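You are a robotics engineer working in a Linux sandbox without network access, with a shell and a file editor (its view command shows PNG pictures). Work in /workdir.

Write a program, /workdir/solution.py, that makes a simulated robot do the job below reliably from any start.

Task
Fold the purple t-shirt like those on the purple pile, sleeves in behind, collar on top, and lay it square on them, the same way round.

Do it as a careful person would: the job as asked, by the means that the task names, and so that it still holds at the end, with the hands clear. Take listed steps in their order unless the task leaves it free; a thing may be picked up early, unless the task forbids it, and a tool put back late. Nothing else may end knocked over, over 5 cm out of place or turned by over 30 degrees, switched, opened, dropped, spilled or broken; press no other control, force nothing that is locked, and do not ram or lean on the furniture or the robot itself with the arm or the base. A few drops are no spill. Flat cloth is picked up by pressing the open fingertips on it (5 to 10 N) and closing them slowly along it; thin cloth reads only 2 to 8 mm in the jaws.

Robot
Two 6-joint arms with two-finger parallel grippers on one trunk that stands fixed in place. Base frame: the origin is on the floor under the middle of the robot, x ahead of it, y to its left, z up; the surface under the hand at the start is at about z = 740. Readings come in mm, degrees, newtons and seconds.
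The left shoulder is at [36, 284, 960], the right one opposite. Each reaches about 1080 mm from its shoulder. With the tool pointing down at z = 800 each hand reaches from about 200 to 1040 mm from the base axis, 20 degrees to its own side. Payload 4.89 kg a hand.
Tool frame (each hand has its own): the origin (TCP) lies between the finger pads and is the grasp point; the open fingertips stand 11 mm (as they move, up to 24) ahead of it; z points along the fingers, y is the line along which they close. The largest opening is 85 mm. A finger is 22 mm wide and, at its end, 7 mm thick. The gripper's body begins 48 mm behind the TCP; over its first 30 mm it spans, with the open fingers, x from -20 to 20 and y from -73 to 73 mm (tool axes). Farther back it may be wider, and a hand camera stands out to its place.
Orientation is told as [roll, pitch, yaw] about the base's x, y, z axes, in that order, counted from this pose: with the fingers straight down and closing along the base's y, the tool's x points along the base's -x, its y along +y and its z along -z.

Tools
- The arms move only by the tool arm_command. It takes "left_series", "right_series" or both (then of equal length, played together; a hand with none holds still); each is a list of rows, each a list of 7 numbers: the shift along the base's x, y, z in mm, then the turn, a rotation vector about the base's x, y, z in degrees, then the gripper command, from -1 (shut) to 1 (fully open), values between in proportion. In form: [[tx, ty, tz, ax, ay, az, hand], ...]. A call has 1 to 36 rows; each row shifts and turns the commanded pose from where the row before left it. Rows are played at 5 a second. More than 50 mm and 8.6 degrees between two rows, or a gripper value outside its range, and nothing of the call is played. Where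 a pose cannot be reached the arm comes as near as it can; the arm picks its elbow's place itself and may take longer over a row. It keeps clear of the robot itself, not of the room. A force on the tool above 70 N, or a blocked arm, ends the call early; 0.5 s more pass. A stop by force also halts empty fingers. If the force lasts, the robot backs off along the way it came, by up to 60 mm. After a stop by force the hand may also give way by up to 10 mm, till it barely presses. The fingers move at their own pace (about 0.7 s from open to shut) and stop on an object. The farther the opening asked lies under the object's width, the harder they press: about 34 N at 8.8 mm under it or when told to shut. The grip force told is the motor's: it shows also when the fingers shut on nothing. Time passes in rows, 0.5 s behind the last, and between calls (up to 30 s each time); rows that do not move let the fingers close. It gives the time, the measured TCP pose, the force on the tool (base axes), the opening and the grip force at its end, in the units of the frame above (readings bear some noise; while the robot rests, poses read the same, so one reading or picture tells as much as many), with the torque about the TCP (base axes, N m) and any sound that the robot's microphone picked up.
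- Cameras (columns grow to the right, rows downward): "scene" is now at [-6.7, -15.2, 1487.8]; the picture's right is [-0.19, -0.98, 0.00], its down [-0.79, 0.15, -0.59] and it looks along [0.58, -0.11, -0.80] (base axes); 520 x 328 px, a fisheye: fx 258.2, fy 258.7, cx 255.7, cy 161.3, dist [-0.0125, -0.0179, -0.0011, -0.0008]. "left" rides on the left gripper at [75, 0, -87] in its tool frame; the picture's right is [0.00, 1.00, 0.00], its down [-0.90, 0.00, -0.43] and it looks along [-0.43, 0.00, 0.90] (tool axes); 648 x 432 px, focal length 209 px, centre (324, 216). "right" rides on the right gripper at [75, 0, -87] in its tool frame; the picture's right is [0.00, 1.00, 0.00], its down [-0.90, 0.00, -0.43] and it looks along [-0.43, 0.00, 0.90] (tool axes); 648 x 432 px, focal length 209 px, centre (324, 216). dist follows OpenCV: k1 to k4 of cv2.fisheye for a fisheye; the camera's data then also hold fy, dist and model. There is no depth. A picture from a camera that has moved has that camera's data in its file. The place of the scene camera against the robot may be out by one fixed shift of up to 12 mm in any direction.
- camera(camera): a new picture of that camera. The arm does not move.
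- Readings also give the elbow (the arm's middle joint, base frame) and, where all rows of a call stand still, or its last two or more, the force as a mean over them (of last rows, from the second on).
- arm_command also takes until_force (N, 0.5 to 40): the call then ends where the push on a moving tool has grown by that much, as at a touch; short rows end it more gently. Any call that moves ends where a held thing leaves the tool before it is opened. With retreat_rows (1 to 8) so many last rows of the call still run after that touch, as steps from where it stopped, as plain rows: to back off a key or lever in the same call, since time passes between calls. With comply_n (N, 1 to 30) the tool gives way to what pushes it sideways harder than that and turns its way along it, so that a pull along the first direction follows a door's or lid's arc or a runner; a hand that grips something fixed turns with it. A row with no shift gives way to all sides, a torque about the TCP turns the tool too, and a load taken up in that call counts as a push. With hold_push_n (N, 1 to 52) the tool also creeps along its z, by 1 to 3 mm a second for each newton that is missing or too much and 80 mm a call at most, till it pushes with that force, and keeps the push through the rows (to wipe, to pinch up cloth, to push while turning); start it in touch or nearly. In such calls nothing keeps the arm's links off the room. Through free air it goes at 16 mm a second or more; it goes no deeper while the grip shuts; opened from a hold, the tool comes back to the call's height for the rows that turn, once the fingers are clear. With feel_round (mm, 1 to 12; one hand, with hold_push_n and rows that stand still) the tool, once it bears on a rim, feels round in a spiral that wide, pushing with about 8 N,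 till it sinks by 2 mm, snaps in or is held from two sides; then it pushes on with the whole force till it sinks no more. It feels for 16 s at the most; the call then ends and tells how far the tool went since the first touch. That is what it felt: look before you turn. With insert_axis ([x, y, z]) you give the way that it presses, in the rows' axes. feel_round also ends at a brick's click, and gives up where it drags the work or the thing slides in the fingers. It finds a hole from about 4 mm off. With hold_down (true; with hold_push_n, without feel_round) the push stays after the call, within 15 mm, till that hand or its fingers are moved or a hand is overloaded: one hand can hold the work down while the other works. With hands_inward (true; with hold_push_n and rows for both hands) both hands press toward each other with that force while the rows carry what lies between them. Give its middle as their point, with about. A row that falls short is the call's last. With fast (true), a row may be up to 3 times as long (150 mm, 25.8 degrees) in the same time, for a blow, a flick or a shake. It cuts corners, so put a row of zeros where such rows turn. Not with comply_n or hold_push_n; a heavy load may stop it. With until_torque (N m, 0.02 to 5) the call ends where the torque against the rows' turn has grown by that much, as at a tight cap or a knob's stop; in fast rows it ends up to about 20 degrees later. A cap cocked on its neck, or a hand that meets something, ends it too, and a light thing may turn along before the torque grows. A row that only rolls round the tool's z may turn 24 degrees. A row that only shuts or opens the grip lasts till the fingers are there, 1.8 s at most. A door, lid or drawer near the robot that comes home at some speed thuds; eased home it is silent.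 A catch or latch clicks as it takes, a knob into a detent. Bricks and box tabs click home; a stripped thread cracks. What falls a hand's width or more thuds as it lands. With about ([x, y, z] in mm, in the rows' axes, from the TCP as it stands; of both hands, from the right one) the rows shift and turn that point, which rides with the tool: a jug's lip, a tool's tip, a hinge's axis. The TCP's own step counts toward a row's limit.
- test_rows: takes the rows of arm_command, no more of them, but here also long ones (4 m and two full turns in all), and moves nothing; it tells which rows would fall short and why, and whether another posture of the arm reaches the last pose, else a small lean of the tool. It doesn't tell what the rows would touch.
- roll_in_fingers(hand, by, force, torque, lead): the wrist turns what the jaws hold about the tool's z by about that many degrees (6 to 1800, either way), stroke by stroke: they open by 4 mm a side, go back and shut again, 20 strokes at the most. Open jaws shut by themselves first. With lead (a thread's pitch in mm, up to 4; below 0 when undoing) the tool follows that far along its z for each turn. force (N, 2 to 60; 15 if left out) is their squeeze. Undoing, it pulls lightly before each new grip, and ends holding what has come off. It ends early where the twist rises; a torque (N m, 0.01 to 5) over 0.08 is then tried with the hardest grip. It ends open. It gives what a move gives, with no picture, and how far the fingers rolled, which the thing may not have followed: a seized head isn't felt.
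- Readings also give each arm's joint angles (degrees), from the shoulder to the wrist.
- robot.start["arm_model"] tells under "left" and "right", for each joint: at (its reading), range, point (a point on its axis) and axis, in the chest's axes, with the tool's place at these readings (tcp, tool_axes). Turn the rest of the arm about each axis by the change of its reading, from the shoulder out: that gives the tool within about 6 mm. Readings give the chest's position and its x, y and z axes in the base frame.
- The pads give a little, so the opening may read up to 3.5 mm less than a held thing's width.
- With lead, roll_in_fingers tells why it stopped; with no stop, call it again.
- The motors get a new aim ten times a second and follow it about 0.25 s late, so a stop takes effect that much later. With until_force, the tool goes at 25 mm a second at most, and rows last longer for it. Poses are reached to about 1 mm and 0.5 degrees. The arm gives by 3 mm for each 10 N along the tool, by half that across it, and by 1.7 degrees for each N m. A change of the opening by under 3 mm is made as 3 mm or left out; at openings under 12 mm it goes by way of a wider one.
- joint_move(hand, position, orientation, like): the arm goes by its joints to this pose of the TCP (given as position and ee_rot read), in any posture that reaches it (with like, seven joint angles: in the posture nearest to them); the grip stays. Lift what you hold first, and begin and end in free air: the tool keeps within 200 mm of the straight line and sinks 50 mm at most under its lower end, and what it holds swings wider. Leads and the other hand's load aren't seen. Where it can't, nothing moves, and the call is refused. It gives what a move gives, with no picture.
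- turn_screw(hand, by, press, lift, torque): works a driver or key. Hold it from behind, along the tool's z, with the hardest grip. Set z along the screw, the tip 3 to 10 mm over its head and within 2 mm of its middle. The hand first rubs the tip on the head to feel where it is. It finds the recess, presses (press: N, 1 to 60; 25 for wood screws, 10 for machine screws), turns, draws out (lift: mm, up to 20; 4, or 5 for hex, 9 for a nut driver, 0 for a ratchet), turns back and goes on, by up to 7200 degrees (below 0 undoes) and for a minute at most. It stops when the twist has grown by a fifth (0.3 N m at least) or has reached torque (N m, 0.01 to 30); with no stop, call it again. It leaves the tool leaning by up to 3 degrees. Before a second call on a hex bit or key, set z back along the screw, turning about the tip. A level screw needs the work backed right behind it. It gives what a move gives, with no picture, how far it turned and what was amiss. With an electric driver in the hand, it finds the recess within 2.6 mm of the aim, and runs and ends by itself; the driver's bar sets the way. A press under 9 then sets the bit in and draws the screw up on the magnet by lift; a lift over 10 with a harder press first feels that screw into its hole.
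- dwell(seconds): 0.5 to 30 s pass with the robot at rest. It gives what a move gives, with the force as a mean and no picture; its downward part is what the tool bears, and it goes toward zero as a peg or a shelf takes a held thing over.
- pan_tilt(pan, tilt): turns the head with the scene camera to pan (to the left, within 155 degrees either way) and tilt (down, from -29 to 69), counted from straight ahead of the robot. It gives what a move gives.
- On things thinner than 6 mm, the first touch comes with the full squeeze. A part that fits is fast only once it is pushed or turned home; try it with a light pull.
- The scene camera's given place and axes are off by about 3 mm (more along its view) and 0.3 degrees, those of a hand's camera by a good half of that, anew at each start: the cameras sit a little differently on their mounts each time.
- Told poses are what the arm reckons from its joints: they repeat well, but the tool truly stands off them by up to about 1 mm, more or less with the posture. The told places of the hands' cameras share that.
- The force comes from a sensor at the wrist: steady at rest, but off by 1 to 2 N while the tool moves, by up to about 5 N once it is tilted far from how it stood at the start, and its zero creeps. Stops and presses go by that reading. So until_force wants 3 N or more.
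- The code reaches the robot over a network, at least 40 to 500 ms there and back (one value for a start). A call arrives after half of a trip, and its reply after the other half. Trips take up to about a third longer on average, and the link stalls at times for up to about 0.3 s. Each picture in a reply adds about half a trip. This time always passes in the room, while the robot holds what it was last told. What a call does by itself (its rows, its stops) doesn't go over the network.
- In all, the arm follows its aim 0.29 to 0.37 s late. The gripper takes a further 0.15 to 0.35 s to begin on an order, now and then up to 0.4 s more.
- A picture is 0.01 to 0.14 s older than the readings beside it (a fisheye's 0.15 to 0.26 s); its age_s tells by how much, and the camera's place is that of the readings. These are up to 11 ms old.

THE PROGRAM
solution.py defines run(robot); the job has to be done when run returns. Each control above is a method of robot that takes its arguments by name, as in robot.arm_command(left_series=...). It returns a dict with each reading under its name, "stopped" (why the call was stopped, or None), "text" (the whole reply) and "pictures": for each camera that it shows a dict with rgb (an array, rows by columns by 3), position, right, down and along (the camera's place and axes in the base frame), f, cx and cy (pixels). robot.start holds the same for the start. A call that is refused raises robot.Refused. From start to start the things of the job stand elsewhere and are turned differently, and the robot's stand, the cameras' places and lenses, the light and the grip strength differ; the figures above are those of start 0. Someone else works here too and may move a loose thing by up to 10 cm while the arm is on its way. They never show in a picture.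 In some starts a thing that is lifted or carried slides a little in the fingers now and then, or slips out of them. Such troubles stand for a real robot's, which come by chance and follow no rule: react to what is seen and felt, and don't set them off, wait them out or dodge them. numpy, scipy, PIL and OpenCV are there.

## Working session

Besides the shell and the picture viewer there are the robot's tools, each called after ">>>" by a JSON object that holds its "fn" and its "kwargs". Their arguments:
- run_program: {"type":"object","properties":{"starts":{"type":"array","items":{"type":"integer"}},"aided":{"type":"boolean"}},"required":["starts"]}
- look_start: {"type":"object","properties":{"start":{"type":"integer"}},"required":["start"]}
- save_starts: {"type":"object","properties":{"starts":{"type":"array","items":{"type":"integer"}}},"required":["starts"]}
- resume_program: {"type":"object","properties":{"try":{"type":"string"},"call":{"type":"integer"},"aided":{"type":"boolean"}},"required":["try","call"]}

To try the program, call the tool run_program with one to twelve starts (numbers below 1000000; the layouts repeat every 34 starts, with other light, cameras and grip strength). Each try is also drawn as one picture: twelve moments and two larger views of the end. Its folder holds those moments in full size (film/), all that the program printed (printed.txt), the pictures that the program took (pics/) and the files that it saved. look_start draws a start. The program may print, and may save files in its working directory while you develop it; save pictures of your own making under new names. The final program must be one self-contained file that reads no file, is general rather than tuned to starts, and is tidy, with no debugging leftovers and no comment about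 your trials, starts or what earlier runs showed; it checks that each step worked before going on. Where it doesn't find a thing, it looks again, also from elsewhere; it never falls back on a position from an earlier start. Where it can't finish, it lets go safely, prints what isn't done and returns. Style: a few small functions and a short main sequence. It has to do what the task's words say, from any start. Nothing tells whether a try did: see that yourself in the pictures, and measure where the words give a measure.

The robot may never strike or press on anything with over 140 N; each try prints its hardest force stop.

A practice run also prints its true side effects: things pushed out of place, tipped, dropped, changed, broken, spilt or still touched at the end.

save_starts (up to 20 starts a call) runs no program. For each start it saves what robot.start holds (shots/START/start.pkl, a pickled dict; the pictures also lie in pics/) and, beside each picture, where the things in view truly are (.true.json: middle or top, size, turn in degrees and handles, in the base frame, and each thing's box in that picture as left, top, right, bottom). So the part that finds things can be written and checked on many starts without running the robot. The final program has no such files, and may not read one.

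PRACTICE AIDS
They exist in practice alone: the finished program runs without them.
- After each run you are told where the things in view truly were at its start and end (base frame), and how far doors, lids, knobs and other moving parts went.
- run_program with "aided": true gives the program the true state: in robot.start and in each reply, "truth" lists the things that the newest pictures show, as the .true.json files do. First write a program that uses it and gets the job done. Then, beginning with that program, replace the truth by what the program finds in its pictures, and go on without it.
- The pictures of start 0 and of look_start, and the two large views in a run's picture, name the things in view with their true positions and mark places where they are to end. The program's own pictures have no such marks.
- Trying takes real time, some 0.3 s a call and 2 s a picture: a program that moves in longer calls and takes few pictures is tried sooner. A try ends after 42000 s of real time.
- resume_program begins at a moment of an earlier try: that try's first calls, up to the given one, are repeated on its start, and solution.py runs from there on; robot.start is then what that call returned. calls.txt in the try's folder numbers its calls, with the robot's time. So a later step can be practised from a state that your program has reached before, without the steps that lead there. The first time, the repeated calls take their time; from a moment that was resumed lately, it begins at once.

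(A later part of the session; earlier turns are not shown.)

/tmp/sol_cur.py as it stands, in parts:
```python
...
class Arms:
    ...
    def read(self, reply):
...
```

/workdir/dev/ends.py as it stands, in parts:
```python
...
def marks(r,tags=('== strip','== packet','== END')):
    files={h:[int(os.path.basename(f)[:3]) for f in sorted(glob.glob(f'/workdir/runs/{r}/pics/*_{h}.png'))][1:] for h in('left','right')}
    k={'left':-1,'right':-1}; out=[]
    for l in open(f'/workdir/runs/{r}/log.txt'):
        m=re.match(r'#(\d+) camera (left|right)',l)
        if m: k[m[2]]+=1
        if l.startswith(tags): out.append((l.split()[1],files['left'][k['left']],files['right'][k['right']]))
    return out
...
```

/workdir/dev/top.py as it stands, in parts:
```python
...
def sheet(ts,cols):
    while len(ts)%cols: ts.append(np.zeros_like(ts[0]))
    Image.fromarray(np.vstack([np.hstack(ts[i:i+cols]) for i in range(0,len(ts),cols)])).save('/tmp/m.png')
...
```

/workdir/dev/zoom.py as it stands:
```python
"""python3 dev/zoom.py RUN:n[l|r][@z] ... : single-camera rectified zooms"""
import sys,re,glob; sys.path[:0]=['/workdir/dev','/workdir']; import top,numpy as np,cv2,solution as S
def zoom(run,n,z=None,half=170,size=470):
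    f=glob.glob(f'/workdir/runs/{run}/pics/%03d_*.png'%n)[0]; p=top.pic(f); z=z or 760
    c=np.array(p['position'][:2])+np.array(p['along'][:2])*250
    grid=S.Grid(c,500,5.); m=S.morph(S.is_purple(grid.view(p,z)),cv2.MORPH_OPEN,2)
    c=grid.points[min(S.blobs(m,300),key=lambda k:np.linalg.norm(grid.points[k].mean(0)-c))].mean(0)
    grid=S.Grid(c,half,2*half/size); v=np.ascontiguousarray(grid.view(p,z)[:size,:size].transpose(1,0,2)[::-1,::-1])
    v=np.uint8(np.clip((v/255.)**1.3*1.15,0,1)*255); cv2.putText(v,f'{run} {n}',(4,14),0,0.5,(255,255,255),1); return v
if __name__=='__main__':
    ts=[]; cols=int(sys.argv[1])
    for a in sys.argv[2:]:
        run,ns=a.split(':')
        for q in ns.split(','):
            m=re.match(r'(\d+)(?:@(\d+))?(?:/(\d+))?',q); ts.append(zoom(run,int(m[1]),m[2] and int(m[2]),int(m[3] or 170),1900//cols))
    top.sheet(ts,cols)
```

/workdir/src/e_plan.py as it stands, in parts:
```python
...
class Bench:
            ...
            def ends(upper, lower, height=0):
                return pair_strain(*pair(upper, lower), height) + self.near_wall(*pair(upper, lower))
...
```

View /tmp/m.png

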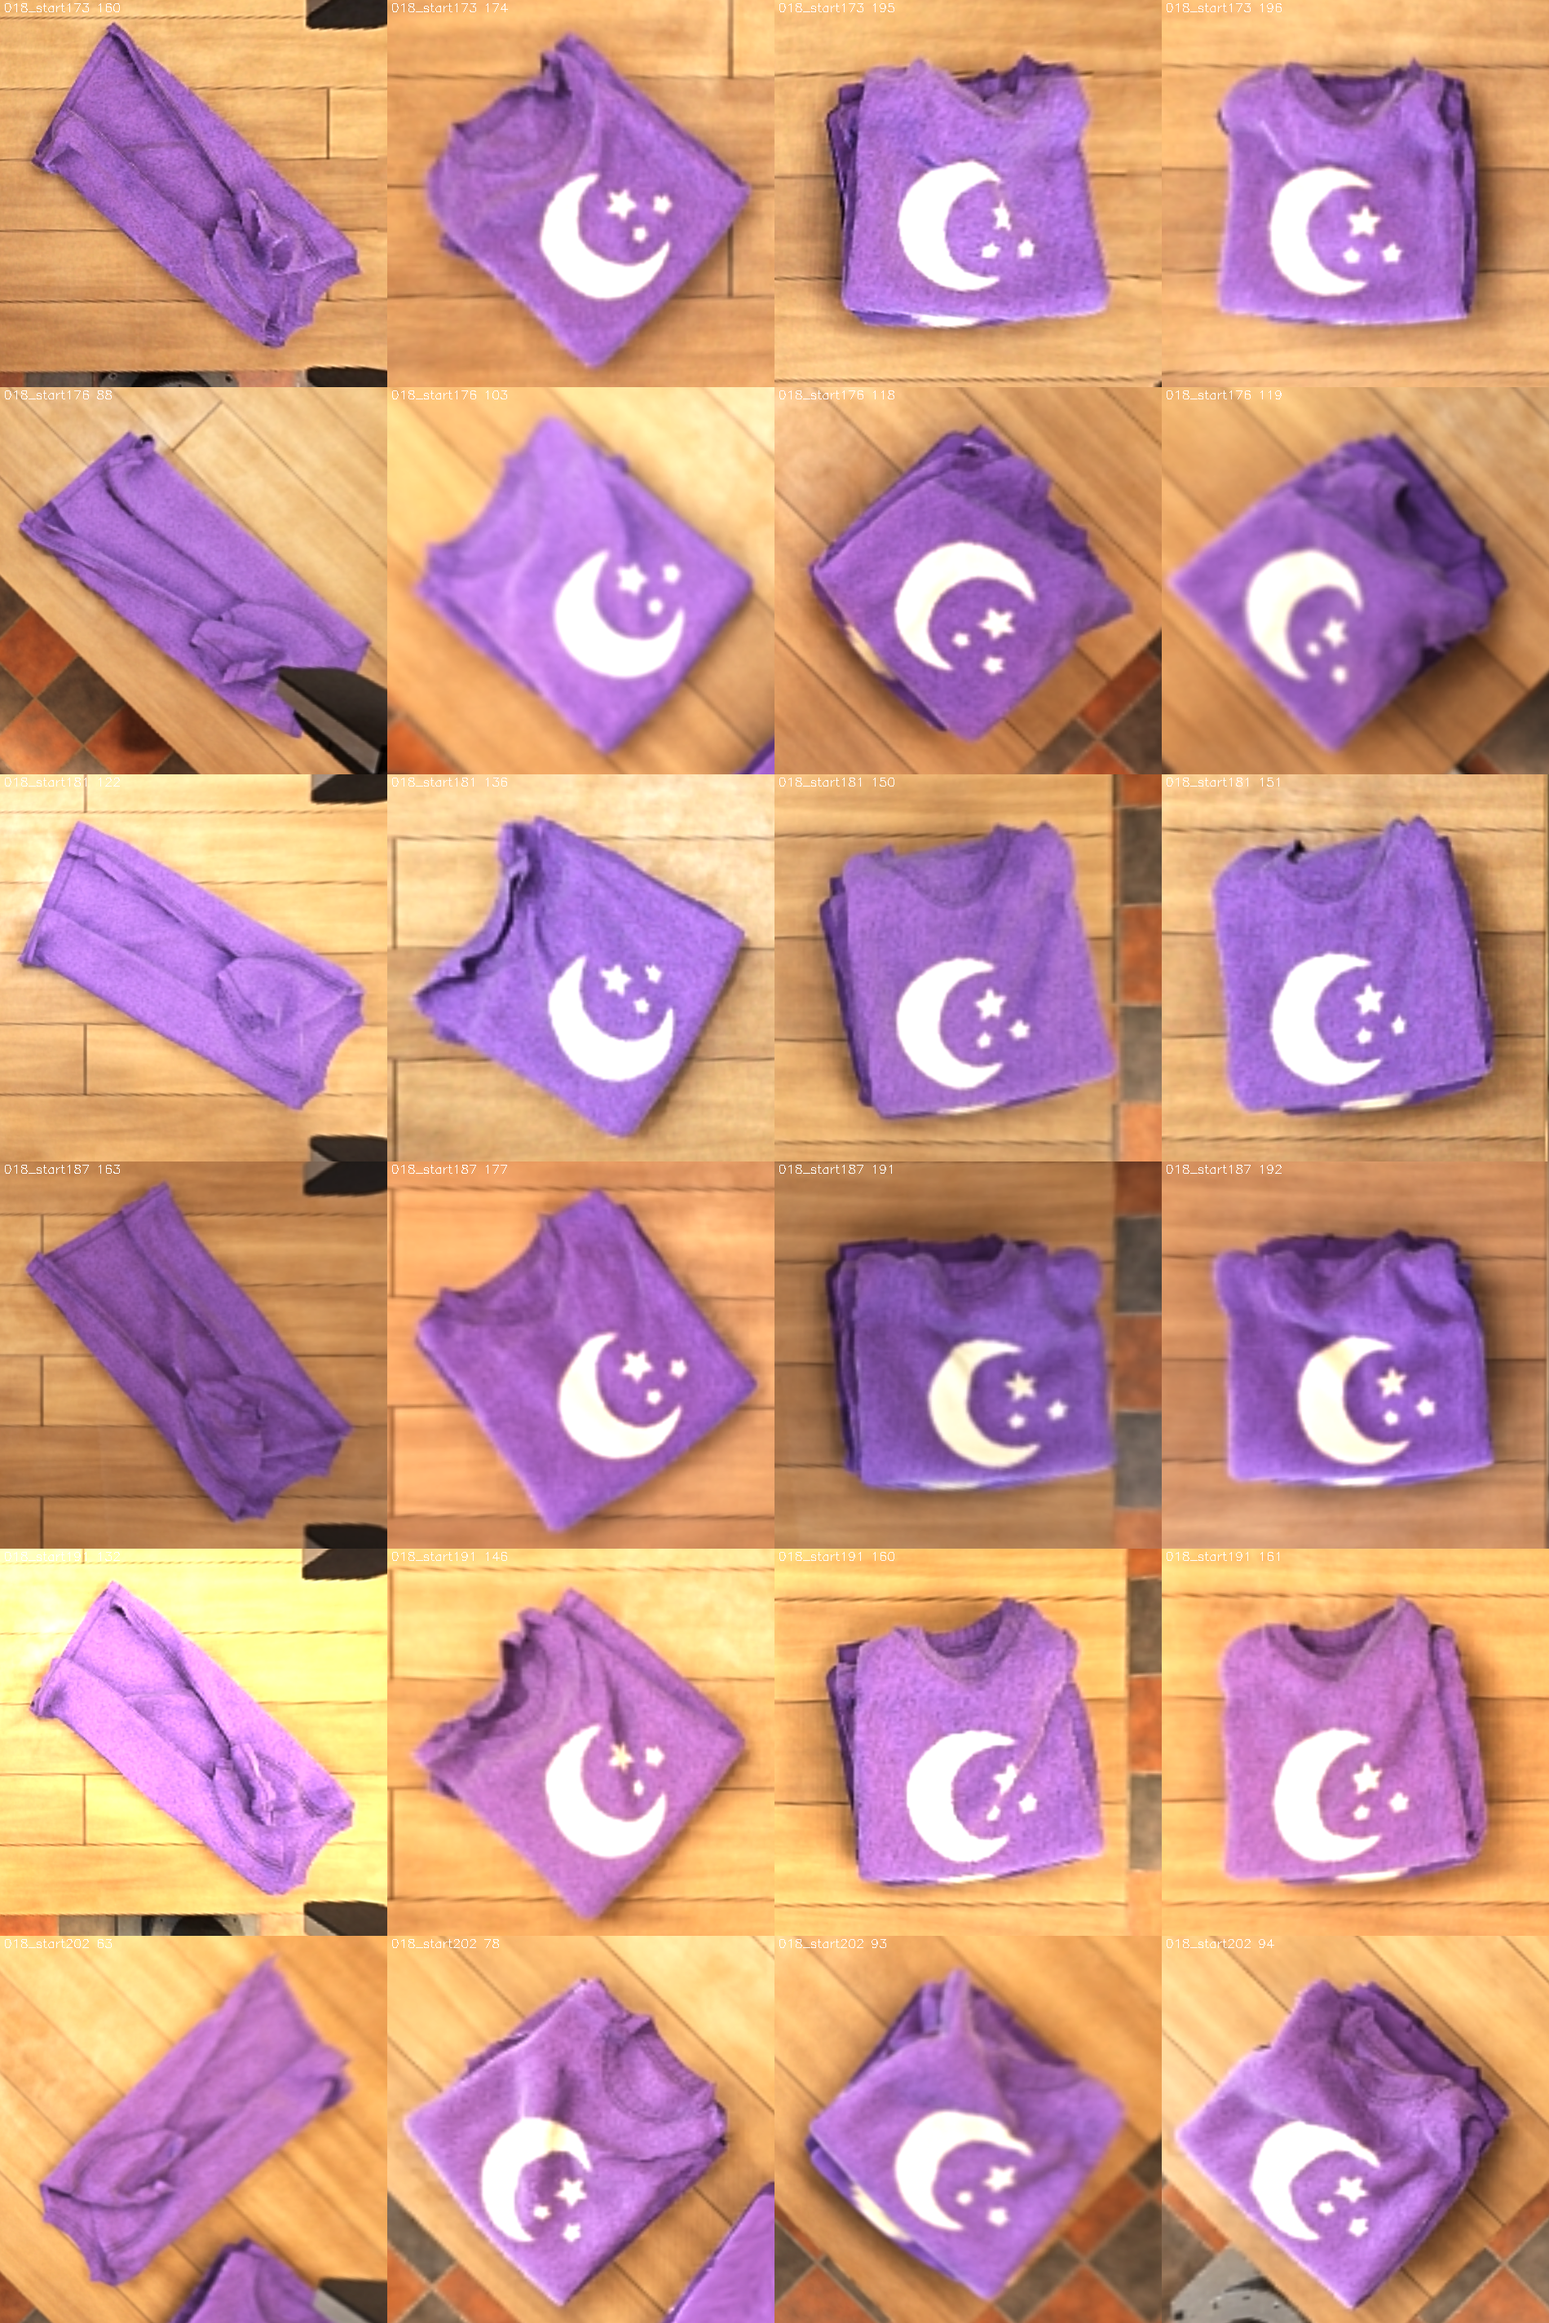

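```bash
cd /workdir; for n in 187 191 193 202; do echo "--- $n"; grep -E '^==|!' runs/018_start$n/log.txt | tail -n +2 | sed 's/Box(centre=array//; s/, length=0, width=0//' | cut -c1-170; done; python3 dev/cal3.py 018
```

```text
--- 187
== LOOK area 34093.75 print 50.0 support 264 ([ 785.6, -208.2]), heading=132.8704873830718)
== holds [(8.1, 510)]
== print pixels 607
== lay 0.0 ([834.,  -3.]), heading=165) -1 -1 286.4748541062854
== LOOK area 107443.75 print 4162.5 support 351 ([553.7, 212. ]), heading=-47.00148355537181)
== holds [(7.6, 490), (8.9, 490), (10.8, 510), (11.2, 400), (11.3, 400)]
== print pixels 4
== lay 0.0 ([309.,  72.]), heading=0) 1 1 207.80961729748378
== LOOK area 113456.25 print 350.0 support 457 ([247.2, 110.2]), heading=10.358187945069876)
== holds [(10.6, 510), (10.9, 510), (10.9, 510), (11.7, 510), (11.8, 510)]
== print pixels 576
== lay 0.0 ([834., 222.]), heading=165) -1 -1 345.11863912841744
== LOOK area 146406.25 print 5381.25 support 676 ([443.5, 307.5]), heading=361.2454313238508)
== side 1 [0.  0.2 1.8 1.9 0.2 0.1]
== side -1 [0.  0.4 1.1 1.9 1.1 0.1]
== holds [(6.0, 490), (6.1, 400), (6.7, 455), (10.2, 510), (10.8, 510)]
== print pixels 2
== lay 0.0 ([359., 222.]), heading=-15) 1 1 288.4304540150988
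== LOOK area 157975.0 print 5400.0 support 933 ([328.3, 226.7]), heading=-13.20574896967658)
== side 1 [0.  0.1 0.8 1.1 0.  0. ]
== side -1 [0.  0.3 0.9 1.1 0.3 0. ]
== plan 0.8929770157879655 ([659., 297.]), heading=230) 1 ['right', 'left']
== op1 reads [3.2, 4.3]
== crease -0.011 -112 bent 2.9
== second: nape [448.  97.] 0.91 seam 232 hem -16 tip [363. 242.] creases 0.023
== grips ('right', 'left') [343. 130.   6.  25.] [ 336. -115.    6.   -6.]
== strip ([514.4, 148.5]), heading=228.27380980905016, length=458.93331070956833, width=196.0493640087754) out 14.0 off [224.5   0.4] widths [203. 207. 197. 193. 188.]
== slide 75 held {'left': array([434.4, -79. ]), 'right': array([429.9,  76. ])} op3 reads {'left': 6.4, 'right': 4.1} op2 side right
== hem -1.3784685256387414 [-98.5 105.6]
== faults: moon [-61.  -5.] turn 23 out 11 creases 0.145
== packet ([554.1, 189.9]), heading=408.8502017616937, length=227.11678941794523, width=205.82365887112672) ['it lies askew']
== TROUBLE the shirt is not folded square
== LOOK area 46800.0 print 3981.25 support 178 ([306.7, -60.2]), heading=42.67035250007574)
== apart reads [6.9, 5.2]
== print pixels 491
== lay 0.3 ([784., 147.]), heading=195) -1 -1 178.7316637972491
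== LOOK area 101043.75 print 3737.5 support 332 ([392.2,  15.7]), heading=10.617013778488557)
== holds [(8.7, 400), (10.6, 510), (10.7, 510), (11.4, 510), (12.6, 510)]
== print pixels 488
== lay 0.0 ([809.,  72.]), heading=165) -1 -1 401.79077087254825
== LOOK area 135712.5 print 5056.25 support 811 ([744.7, 303.9]), heading=262.231303115578)
== side 1 [1.5 0.  0.6 0.5 1.  0.2]
== side -1 [0.4 0.  1.  0.5 1.1 0.2]
== plan 0.8601572237508996 ([809., 222.]), heading=220) -1 ['right', 'left']
== op1 reads [2.4, 3.2]
== crease -0.038 114 bent 1.2
== second: nape [455. 114.] 0.98 seam 247 hem -12 tip [ 351. -249.] creases 0.079
== grips ('right', 'left') [ 342. -139.   10.  -26.] [341. 121.  10.   7.]
== strip ([642.8,  82.9]), heading=217.82585941359272, length=454.6137059159899, width=211.1575927883265) out 18.0 off [229.1  -0.8] widths [225. 213. 210. 207. 215.]
== slide 75 held {'left': array([423.8, -88. ]), 'right': array([427.1,  86.6])} op3 reads {'left': 6.9, 'right': 6.4} op2 side left
== hem 1.4636356971268654 [-105.4  108.6]
== faults: moon [-45. -10.] turn 6 out 14 creases 0.033
== packet ([683.9, 114. ]), heading=398.03599277257774, length=227.48783383631735, width=215.3215415859436) []
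== pile ([ 543.1, -356.2]), heading=2.4936458384949862, length=212.83149300037329, width=194.44524786566564)
== corners {'left': array([107.3,  82. ]), 'right': array([107.3, -82. ])}
== op4 reads [9.9, 10.4]
== faults: moon [-37. -14.] turn 6 out 15 creases 0.208
== END []
--- 191
== LOOK area 33900.0 print 781.25 support 312 ([908.4,  -6.9]), heading=159.50239756986016)
== holds [(8.2, 510), (9.9, 510)]
== print pixels 663
== lay 0.0 ([897.5, 101.4]), heading=165) -1 -1 302.751453992483
== LOOK area 119606.25 print 4737.5 support 451 ([616.6, 329.8]), heading=313.3783080424263)
== side 1 [2.2 1.5 2.5 0.  2.4 0.4]
== side -1 [0.9 0.  1.2 0.  2.  0.4]
== holds [(7.2, 490), (9.2, 400), (10.1, 510), (11.7, 400), (18.0, 510)]
== print pixels 4
== lay 0.6 ([443.7, 266.2]), heading=-15) 1 1 288.1938066365238
== LOOK area 162331.25 print 5306.25 support 1047 ([419.9, 287. ]), heading=342.76655768859155)
== side 1 [0.  0.  0.7 1.1 0.  0. ]
== side -1 [0.1 0.3 0.6 1.1 0.1 0. ]
== plan 1.9473133944267054 ([816.9, 349.6]), heading=230) -1 ['right', 'left']
== op1 reads [3.2, 6.1]
== crease -0.052 118 bent 2.3
== second: nape [464.  86.] 0.76 seam 231 hem -14 tip [ 345. -277.] creases 0.0
== grips ('right', 'left') [ 342. -154.    8.  -24.] [344. 121.   8.   5.]
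== strip ([697.9, 197.9]), heading=227.74337667911553, length=470.3013567567166, width=203.46428732745127) out 17.0 off [234.4  -3.4] widths [209. 204. 204. 206. 203.]
== slide 225 held {'left': array([433.8, -77.2]), 'right': array([445.8,  84.5])} op3 reads {'left': 4.3, 'right': 6.1} op2 side left
== hem -2.523516831951728 [-90.1 121.9]
== faults: moon [-52.  -9.] turn 15 out 18 creases 0.044
== packet ([651.2, 128.7]), heading=407.4973231336683, length=235.2301472882702, width=214.76431115159244) ['it lies askew', 'a part sticks out']
== TROUBLE the shirt is not folded square
== LOOK area 51087.5 print 3750.0 support 186 ([ 471.3, -169.6]), heading=59.53094213188754)
== apart reads [4.0, 6.8]
== print pixels 512
== lay 1.1 ([848.1,  75.3]), heading=135) -1 -1 185.73422928797189
== LOOK area 111725.0 print 4418.75 support 350 ([540.7, 341.4]), heading=317.5962364037091)
== holds [(6.3, 490), (7.0, 400), (10.7, 510), (10.8, 400), (10.9, 510)]
== print pixels 6
== lay 0.2 ([589.8, 444.6]), heading=-75) 1 1 233.43555422858057
== LOOK area 146181.25 print 5175.0 support 722 ([543.7, 458.1]), heading=284.60478134142966)
== side 1 [0.1 0.  0.3 0.  0.1 0.1]
== side -1 [0.1 1.  1.4 0.  1.6 0.1]
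== plan 1.675943374785183 ([740.8, 397.9]), heading=230) 1 ['right', 'left']
== op1 reads [4.0, 3.2]
== crease 0.013 -119 bent 1.7
== second: nape [457.  95.] 0.89 seam 229 hem -5 tip [375. 235.] creases 0.006
== grips ('right', 'left') [367. 121.  17.  22.] [ 354. -109.   17.   -3.]
== strip ([586.8, 238.9]), heading=229.12215603116297, length=460.52514957417264, width=195.16111826774105) out 17.0 off [232.1   2.6] widths [214. 201. 199. 192. 185.]
== slide 150 held {'left': array([436. , -77.2]), 'right': array([428.1,  76. ])} op3 reads {'left': 3.2, 'right': 4.0} op2 side right
== hem 1.7208232797123415 [-98.7 111.7]
== faults: moon [-48.   8.] turn 6 out 9 creases 0.081
== packet ([580. , 214.2]), heading=410.3336483410749, length=208.8655040510075, width=208.28750588482578) []
== pile ([ 591.3, -254. ]), heading=7.181911996048581, length=213.47969336549002, width=195.32282528340116)
== corners {'left': array([102.5,  82. ]), 'right': array([106.9, -82. ])}
== op4 reads [9.4, 7.9]
== faults: moon [-33.   8.] turn -2 out 13 creases 0.115
== END []
--- 193
== LOOK area 33212.5 print 0.0 support 255 ([1005.4, -162.6]), heading=123.71450122812259)
== holds [(8.1, 510)]
== print pixels 504
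== lay 5.6 ([908.5, -80.7]), heading=135) -1 -1 274.60782466227016
== LOOK area 114718.75 print 3900.0 support 504 ([759.3, 253.2]), heading=-72.51420621762308)
== holds [(6.7, 490), (9.0, 400), (9.9, 400), (11.1, 510), (12.7, 510)]
== print pixels 5
== lay 5.6 ([925.8, -62.7]), heading=135) -1 1 218.7815386027085
== LOOK area 112743.75 print 0.0 support 463 ([970.1, -32.8]), heading=139.36784539532468)
== holds [(11.8, 510), (12.8, 510), (18.4, 510)]
== print pixels 408
== lay 9.8 ([907.8, -45.4]), heading=135) -1 -1 332.1042901691207
== LOOK area 144018.75 print 4856.25 support 898 ([ 648.4, -125. ]), heading=52.25908832837968)
== side 1 [0.  0.5 2.2 0.3 1.  0.2]
== side -1 [0.  0.  1.6 0.3 0.7 0.2]
== holds [(10.3, 510), (11.8, 510), (11.9, 490), (12.7, 400), (12.9, 510)]
== print pixels 3
== lay 5.7 ([908.5, -80.7]), heading=135) -1 1 300.09921322822174
== LOOK area 111050.0 print 0.0 support 410 ([ 909.4, -101.9]), heading=132.68499267942636)
== holds [(10.7, 510), (11.0, 510), (14.8, 510), (18.1, 510)]
== print pixels 296
== lay 5.6 ([925.8, -62.7]), heading=135) -1 -1 253.34631493805847
== LOOK area 113125.0 print 4081.25 support 550 ([ 920.6, -237. ]), heading=101.42509811370275)
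== holds [(2.6, 455), (10.3, 510), (11.0, 510), (11.7, 510), (13.7, 400)]
== print pixels 0
== lay 12.4 ([925.1, -27.4]), heading=135) -1 1 250.59777987745701
== LOOK area 141087.5 print 0.0 support 566 ([643.7, 274.1]), heading=308.4048263038226)
== holds [(5.9, 400), (6.1, 490), (7.1, 455), (8.8, 400), (10.4, 510)]
== print pixels 0
== lay 8.3 ([906.3,  25.3]), heading=135) -1 1 421.75160445588267
== LOOK area 137450.0 print 0.0 support 717 ([990. , 249.7]), heading=228.06710456549598)
== holds [(3.5, 400), (6.0, 455), (9.6, 510), (11.0, 510), (16.6, 400)]
== print pixels 88
== lay 9.8 ([906.3,  25.3]), heading=135) -1 -1 441.19497718353625
== LOOK area 129887.5 print 606.25 support 665 ([959.2, 268.4]), heading=238.50124104523684)
== holds [(2.9, 400), (9.7, 510), (18.1, 510), (18.7, 400)]
== print pixels 1
== lay 8.9 ([906.3,  25.3]), heading=135) -1 1 437.5726947219914
== LOOK area 123143.75 print 0.0 support 735 ([986.5, 253.4]), heading=230.307910936818)
== holds [(3.0, 400), (10.0, 510), (12.9, 510), (18.4, 510), (18.6, 400)]
== print pixels 96
== lay 8.4 ([906.3,  25.3]), heading=135) -1 -1 430.1256424519322
== LOOK area 112843.75 print 593.75 support 529 ([961.4, 237.6]), heading=239.29833557427185)
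== holds [(10.1, 510), (17.4, 510)]
== print pixels 3
== lay 24.0 ([959. ,  44.1]), heading=150) -1 1 441.2712472018692
== LOOK area 135306.25 print 0.0 support 571 ([1031.3,  299.5]), heading=217.19139616892426)
== holds [(3.9, 455), (10.1, 400), (10.4, 400), (11.0, 510), (11.3, 510)]
== print pixels 399
== lay 9.8 ([925.8, -62.7]), heading=135) -1 -1 227.77918324496437
== LOOK area 134681.25 print 4262.5 support 447 ([672.6, 289.2]), heading=304.4517898842022)
== side 1 [0.2 0.3 0.5 1.6 4.  0.7]
== side -1 [0.6 0.6 1.5 1.6 2.9 0.7]
== holds [(7.1, 490), (8.6, 400), (10.3, 510), (11.3, 400), (15.3, 455)]
== print pixels 2
== lay 5.7 ([925.8, -62.7]), heading=135) -1 1 248.57793676547192
== LOOK area 127618.75 print 0.0 support 510 ([939. , -69.7]), heading=135.61105268101545)
--- 202
== LOOK area 34168.75 print 0.0 support 251 ([1009.4, -526.5]), heading=123.64740063931878)
== holds [(8.1, 510)]
== print pixels 502
== lay 1.5 ([1003.9, -119.7]), heading=210) -1 -1 285.99639110646655
== LOOK area 114093.75 print 4775.0 support 408 ([ 646.8, -149.8]), heading=-3.3218628632775253)
== holds [(6.4, 490), (12.0, 510), (16.0, 400), (18.2, 510)]
== print pixels 1
== lay 2.4 ([ 574.4, -394.5]), heading=45) 1 1 228.54174012792197
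== LOOK area 127206.25 print 3468.75 support 550 ([ 511.4, -411.5]), heading=55.03213710386153)
== side 1 [1.6 1.2 1.4 0.5 6.  0.9]
== side -1 [0.  0.5 1.  0.5 0.4 0.9]
== plan 5.295654386823337 ([ 889.9, -541.9]), heading=130) -1 ['left', 'right']
== op1 reads [3.2, 3.5]
== crease -0.0 120 bent 1.2
== second: nape [444.  88.] 0.83 seam 224 hem -19 tip [ 372. -245.] creases 0.021
== grips ('left', 'right') [ 349. -124.    3.  -17.] [338. 107.   3.  -2.]
== strip ([ 751.3, -412.3]), heading=132.5826984899024, length=452.1038353596464, width=197.9604728305977) out 15.0 off [224.2   1. ] widths [216. 203. 198. 195. 184.]
== slide 300 held {'left': array([416.5, -76. ]), 'right': array([427.6,  76. ])} op3 reads {'left': 4.8, 'right': 6.5} op2 side left
== hem -4.19568283217983 [-100.8  100.4]
== faults: moon [-40. -19.] turn -1 out 6 creases 0.164
== packet ([ 638.5, -288.3]), heading=312.26338815747675, length=223.07033261729896, width=212.9741299412838) []
== pile ([ 451.4, -487.5]), heading=319.8944890014702, length=212.55842658159216, width=195.088114209721)
== corners {'left': array([105.8,  82. ]), 'right': array([105.8, -82. ])}
== op4 reads [8.0, 8.5]
     ! left hand out of reach, approached as far as the arm can: row 1 (row 1: joint 3 at its end (1 is at the shoulder); short by 10.0 mm and 0.0 degrees)
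== faults: moon [-34. -12.] turn 0 out 10 creases 0.26
== END []
018_start173 slide 225 {'left': 6.5, 'right': 6.1} op2 side left
   strip   hem (  -8  -67)(  10   36) slv ( 384  -66)( 350   45) neck ( 466    0) mid ( 252    0) box ( 462  -86)( 462   98)(  10  108)(  -5  -97)
   folded  hem (  -2  -65)(  10   28) slv (  58  -51)(  84    5) neck ( -18   -2) mid ( 100   -5) box ( 210 -101)( 201  101)( -21   91)( -13  -94) box [94. -2.] 1 [232. 206.] top 778.0
018_start173 slide 225 {'left': 6.5, 'right': 4.3} op2 side right
   strip   hem (  18  -30)(  -8   99) slv ( 344   15)( 373   51) neck ( 465   22) mid ( 254    1) box ( 460  -82)( 457   97)( -10  105)(  35 -114)
   folded  hem (   9  -32)(  -9   89) slv ( 110   21)(  61   45) neck ( -18   18) mid ( 102   -3) box ( 207 -103)( 207  100)( -12   99)( -16  -90) box [95. -1.] 1 [232. 207.] top 784.0
   packet  hem (  86   29)( 103  -91) slv ( -16  -22)(  33  -47) neck ( 112  -21) mid (  -7    2) box (-112  103)(-114 -100)( 105 -102)( 112   87)
   on pile hem (  87  309)(  98  201) slv ( -15  276)(  43  243) neck ( 105  276) mid (   4  289) box ( -90  399)(-100  185)(  97  189)( 119  367) seen pile [  3. 289.] 1 {'top_z': 827.0, 'lies_open': 0.25}
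018_start176 slide 300 {'left': 4.1, 'right': 6.8} op2 side left
   strip   hem ( -15  -91)(  15   40) slv ( 380  -52)( 335  -52) neck ( 467  -10) mid ( 250   -1) box ( -16 -102)( 481  -67)( 468   94)(  15   99)
   folded  hem ( -23  -80)(   6   35) slv (  55  -43)( 141  -21) neck ( -28  -13) mid (  95    2) box ( -23 -101)( 203  -96)( 201  103)( -33   95) box [87.  0.] 2 [235. 202.] top 777.0
   packet  hem ( 113   76)(  80  -38) slv (  34   42)( -53   23) neck ( 116    9) mid (  -8   -2) box ( 115   97)(-112  100)(-117  -98)( 116 -100)
   on pile hem (  81   75)(  54  -47) slv (  42   28)( -45   30) neck (  63  -19) mid (  -3   -4) box (-102 -100)(  77 -111)(  77   93)( -99   99) seen pile [ 1. -1.] -2 {'top_z': 840.0, 'lies_open': 0.23}
018_start181 slide 150 {'left': 8.3, 'right': 7.6} op2 side right
   strip   hem (  10  -41)(  -6   67) slv ( 351  -31)( 364   54) neck ( 462    2) mid ( 245   -0) box ( 454  -97)( 449   88)( -14   97)(  11 -113)
   folded  hem (   5  -28)(   2   80) slv (  80   -3)(  71   65) neck (  25   14) mid ( 103   12) box ( 213  -86)( 208  115)(  -6  112)(  10  -98) box [107.  11.] 1 [212. 209.] top 795.0
   packet  hem ( 103   37)( 103  -71) slv (  27   13)(  34  -54) neck (  82   -4) mid (   4   -0) box (-103   99)(-103 -101)( 110 -104)( 100  107)
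   on pile hem (  91   31)( 106  -75) slv (  27   11)(  34  -56) neck ( 129  -16) mid (  10   -5) box ( -91  100)( -99 -105)( 128  -92)( 129   80) seen pile [ 2. -3.] -3 {'top_z': 822.0, 'lies_open': 0.28}
018_start187 slide 75 {'left': 6.4, 'right': 4.1} op2 side right
   strip   hem (  22  -33)( -12   90) slv ( 329    4)( 383   49) neck ( 456   23) mid ( 243    2) box ( 454  -86)( 466   75)( -12   90)(  12 -104)
   folded  hem (  20  -26)(  -8  105) slv ( 123   45)(  48   52) neck ( -20   26) mid ( 102    6) box ( 211  -92)( 197  110)(  -8  105)( -15  -85) box [97.  2.] 1 [227. 206.] top 776.0
018_start187 slide 75 {'left': 6.9, 'right': 6.4} op2 side left
   strip   hem ( -18  -92)(   3   50) slv ( 382  -34)( 342   19) neck ( 453   -9) mid ( 242   -0) box ( 443  -94)( 439  112)(   7  116)( -13 -111)
   folded  hem ( -14  -88)(   6   46) slv (  59   60)( 120  -82) neck ( -16   -6) mid ( 101    1) box ( 201 -107)( 206  114)(  -8  108)(  -8 -110) box [101.   1.] 0 [227. 215.] top 782.0
   packet  hem ( 115   88)(  95  -46) slv (  41  -59)( -19   83) neck ( 117    6) mid (  -1   -1) box ( -99  108)(-106 -113)( 109 -108)( 109  110)
   on pile hem (  91   78)(  68  -48) slv (  34  -61)( -11   75) neck (  74    5) mid (  -0   -6) box ( -95  101)(-101 -121)(  79 -112)(  97   98) seen pile [-3.  0.] -2 {'top_z': 832.0, 'lies_open': 0.25}
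018_start191 slide 225 {'left': 4.3, 'right': 6.1} op2 side left
   strip   hem ( -19  -77)(  34   37) slv ( 409  -34)( 344   35) neck ( 470  -16) mid ( 255    0) box ( 475  -69)( 467  103)(  20  107)( -14  -98)
   folded  hem ( -16  -61)(  36   49) slv (  32   82)( 170  -42) neck ( -22    2) mid ( 103   15) box ( 206  -91)( 209  110)( -25  121)( -17  -86) box [93. 12.] 0 [235. 215.] top 785.0
018_start191 slide 150 {'left': 3.2, 'right': 4.0} op2 side right
   strip   hem (   1  -37)(  -3   75) slv ( 357    6)( 360   47) neck ( 461    4) mid ( 243   -2) box ( 461  -80)( 473   60)(  -9   95)(  19 -114)
   folded  hem (  -2  -20)(   3   91) slv ( 125   71)(  69   47) neck (  18    8) mid ( 104    6) box ( 207  -92)( 201  111)(  -3  110)(  17 -109) box [103.  11.] 1 [209. 208.] top 792.0
   packet  hem ( 106   28)(  99  -82) slv ( -23  -59)(  34  -37) neck (  86    1) mid (  -0    5) box (-102  105)( -99  -98)( 105 -102)(  89  118)
   on pile hem (  80   22)(  95  -90) slv ( -22  -59)(  20  -38) neck ( 114  -10) mid (   2    3) box ( -86  116)(-104  -93)(  96 -100)( 101  100) seen pile [-0. -3.] -2 {'top_z': 822.0, 'lies_open': 0.26}
018_start202 slide 300 {'left': 4.8, 'right': 6.5} op2 side left
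   strip   hem ( -18 -104)(  13   36) slv ( 361  -71)( 323   21) neck ( 450    7) mid ( 239    1) box ( 452   87)(  12   95)( -22 -102)( 432  -90)
   folded  hem (  -9  -74)(   6   16) slv (  66  -61)( 106  -96) neck ( -20    9) mid (  96   -3) box ( 202  106)( -17   85)(  -7  -98)( 192 -108) box [94. -1.] 0 [223. 213.] top 782.0
   packet  hem ( 102   74)(  87  -16) slv (  27   60)( -13   95) neck ( 114  -10) mid (  -3    2) box (-107 -107)( 111  -85)( 100   97)( -99  107)
   on pile hem (  82   80)(  60   -8) slv ( -39   35)(  -5   91) neck (  88    4) mid (  -5    1) box ( -85  115)(-112 -100)(  78  -95)(  95   99) seen pile [ 0. -3.] -2 {'top_z': 841.0, 'lies_open': 0.24}
```

```bash
cd /workdir; cat > dev/marks.py <<'E'
"""python3 dev/marks.py COLS TAG[,TAG] RUNGLOB... : zoomed views at every log mark (crease, strip, packet, END, LOOK)"""
import sys,glob,os; sys.path[:0]=['/workdir/dev','/workdir']
import zoom,top,ends,numpy as np
cols=int(sys.argv[1]); tags=sys.argv[2].split(','); ts=[]
P={'crease':(0,745,300),'strip':(0,748,270),'packet':(1,760,170),'END':(1,795,170),'LOOK':(0,745,320),'pile':(1,775,170)}
for g in sys.argv[3:]:
    for d in sorted(glob.glob('/workdir/runs/'+g)):
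        r=os.path.basename(d)
        for t,a,b in ends.marks(r,tuple('== '+t for t in tags)):
            i,z,half=P[t]; ts.append(zoom.zoom(r,(a,b)[i],z,half,1560//cols))
top.sheet(ts,cols)
E
rm -f /tmp/m.png; python3 dev/marks.py 3 crease,strip,packet 018_start173 018_start187 018_start191
```

```text
(no output)
```

View /tmp/m.png

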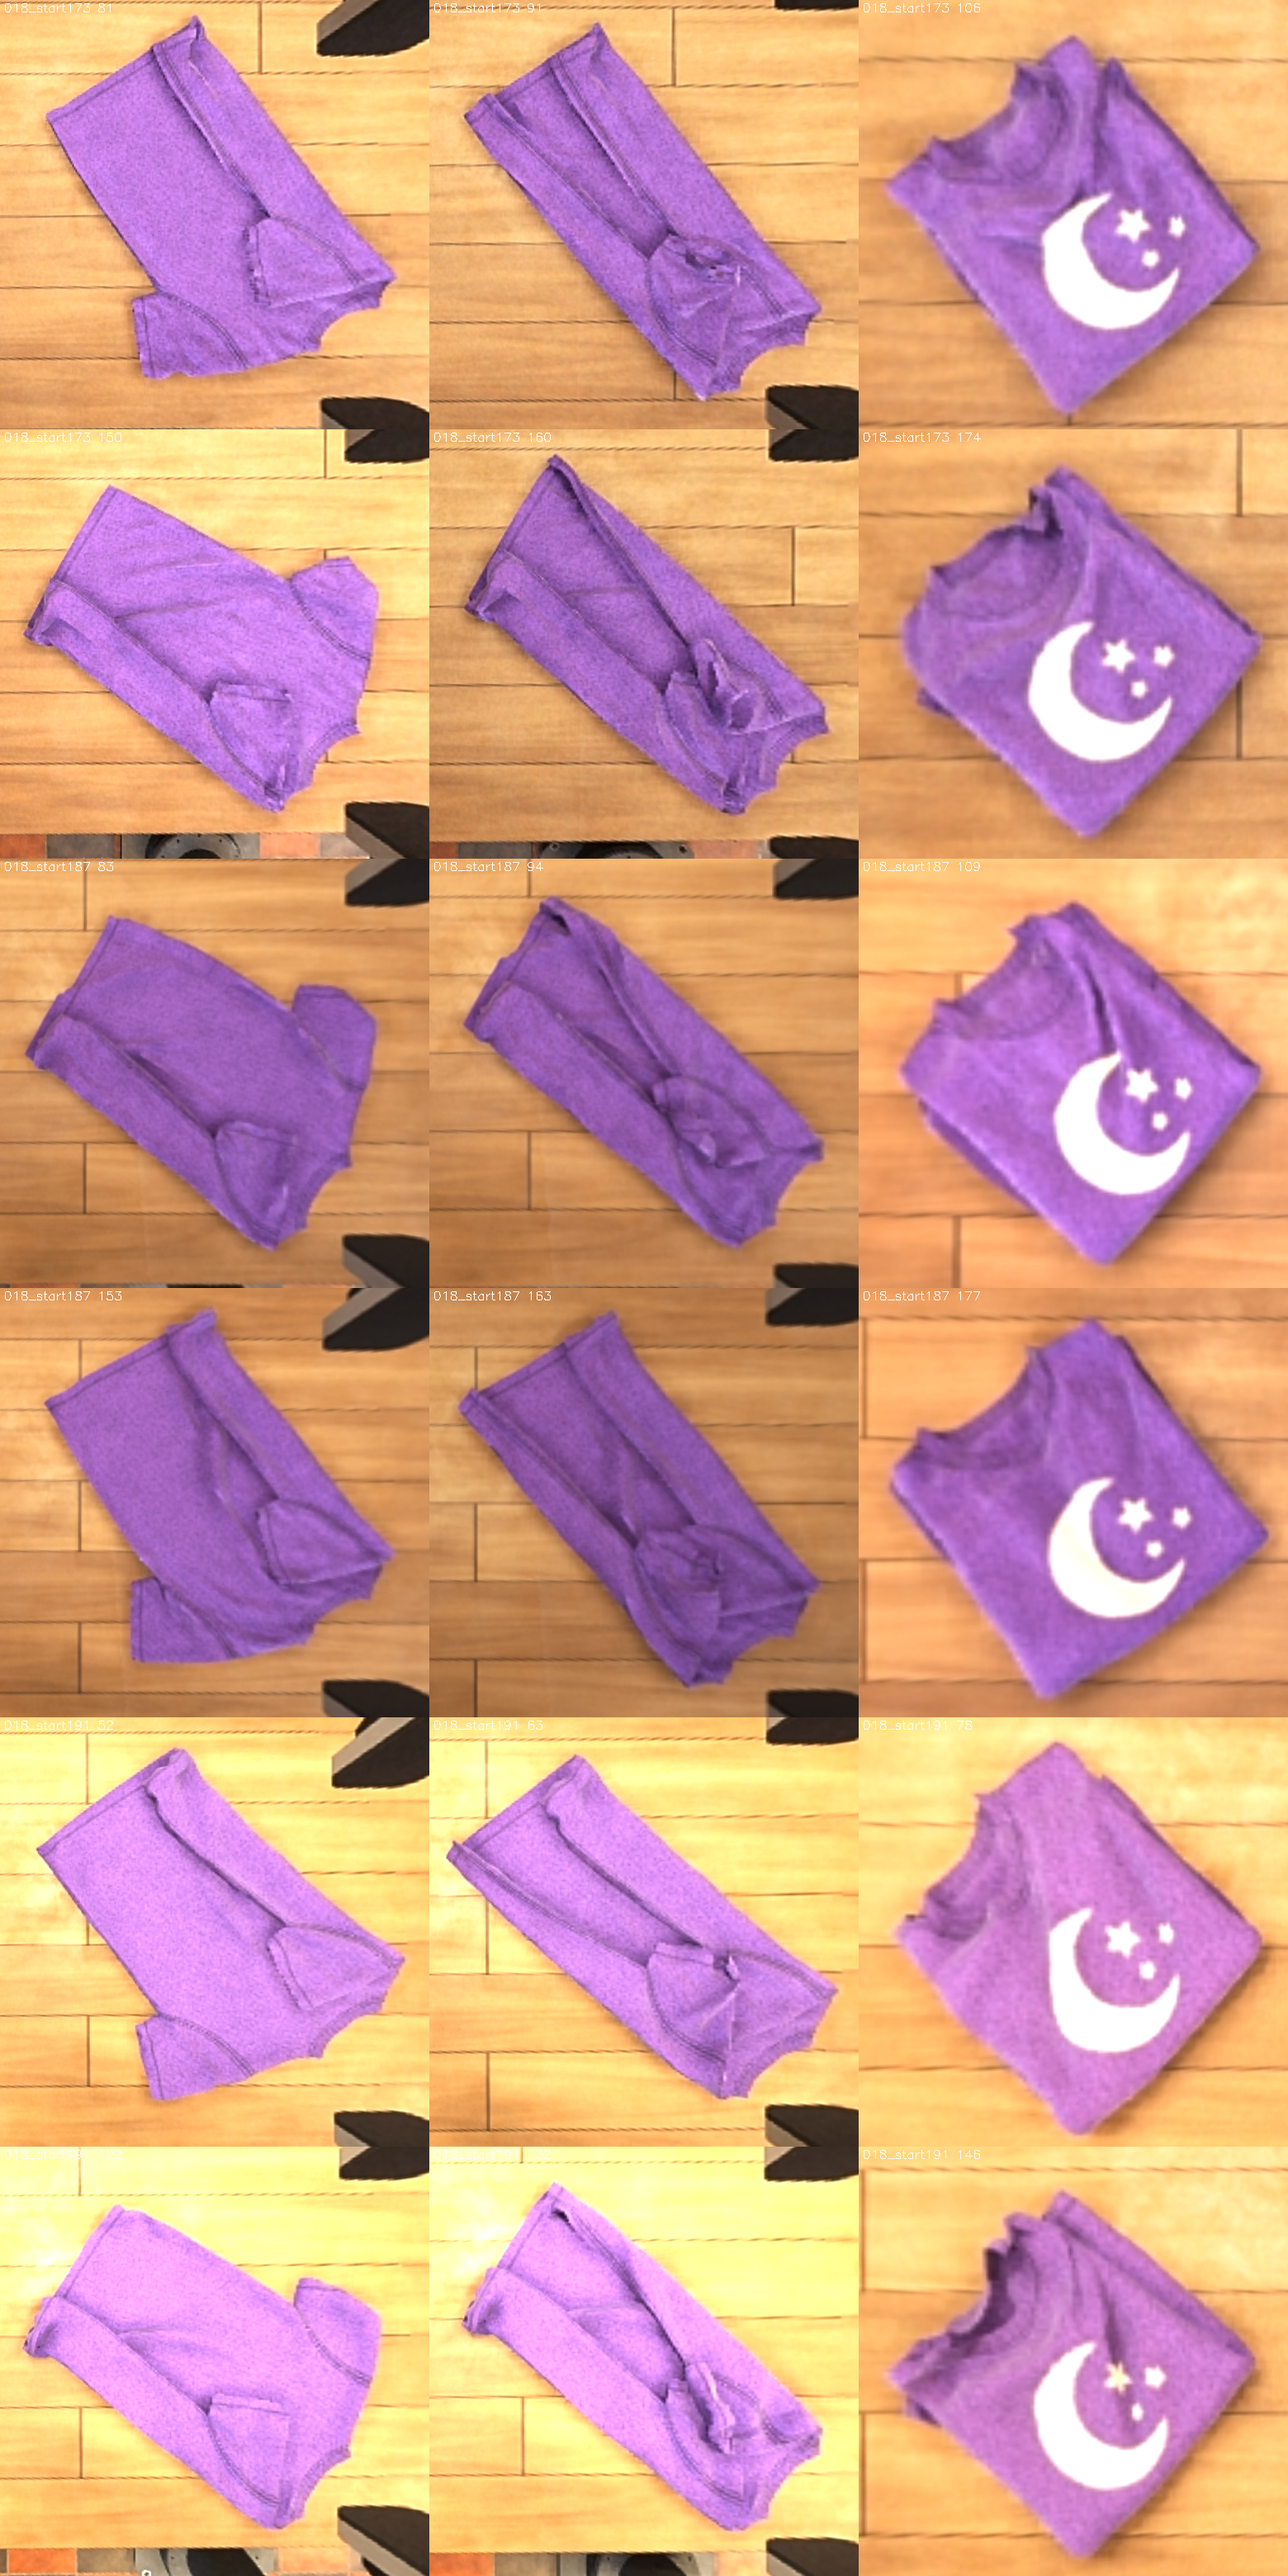

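```bash
cd /workdir; ls runs/018_start181/film; python3 -c "
from PIL import Image
import glob
print([ (f[-22:],Image.open(f).size) for f in sorted(glob.glob('runs/018_start181/film/*'))], Image.open('runs/018_start181/film.png').size)"; python3 - <<'E'
import json,glob
f=sorted(glob.glob('/workdir/shots/0/pics/*.true.json'))[0]; print(open(f).read()[:2500])
E
```

```text
00_0s.png
01_15s.png
02_40s.png
03_57s.png
04_77s.png
05_97s.png
06_127s.png
07_145s.png
08_176s.png
09_212s.png
10_250s.png
11_293s.png
[('tart181/film/00_0s.png', (640, 400)), ('art181/film/01_15s.png', (640, 400)), ('art181/film/02_40s.png', (640, 400)), ('art181/film/03_57s.png', (640, 400)), ('art181/film/04_77s.png', (640, 400)), ('art181/film/05_97s.png', (640, 400)), ('rt181/film/06_127s.png', (640, 400)), ('rt181/film/07_145s.png', (640, 400)), ('rt181/film/08_176s.png', (640, 400)), ('rt181/film/09_212s.png', (640, 400)), ('rt181/film/10_250s.png', (640, 400)), ('rt181/film/11_293s.png', (640, 400))] (1280, 1000)
{"time_s": 0.0, "things": [{"name": "purple t-shirt", "centre": [530.0, -15.0, 766.0], "corners": [[432.0, 22.0, 750.0], [520.0, -133.0, 760.0], [671.0, -9.0, 746.0], [468.0, 87.0, 747.0]], "top_z": 822.0, "own_corners": [[435.0, 20.0, 742.0], [568.0, -80.0, 742.0], [583.0, -57.0, 756.0], [497.0, 57.0, 741.0]], "lies_open": 0.2, "neck": [645.0, -64.0, 748.0], "box": [143, 108, 269, 223]}, {"name": "folded purple t-shirt", "centre": [500.0, -315.0, 771.0], "size": [215.0, 244.0, 21.0], "yaw": -76.0, "tilt": 0, "foot_top_z": [761.0, 781.0], "box": [0, 67, 132, 210]}, {"name": "folded purple t-shirt", "centre": [511.0, -302.0, 750.0], "size": [215.0, 244.0, 21.0], "yaw": -78.0, "tilt": 0, "foot_top_z": [738.0, 762.0], "box": [52, 74, 143, 208]}]}
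```

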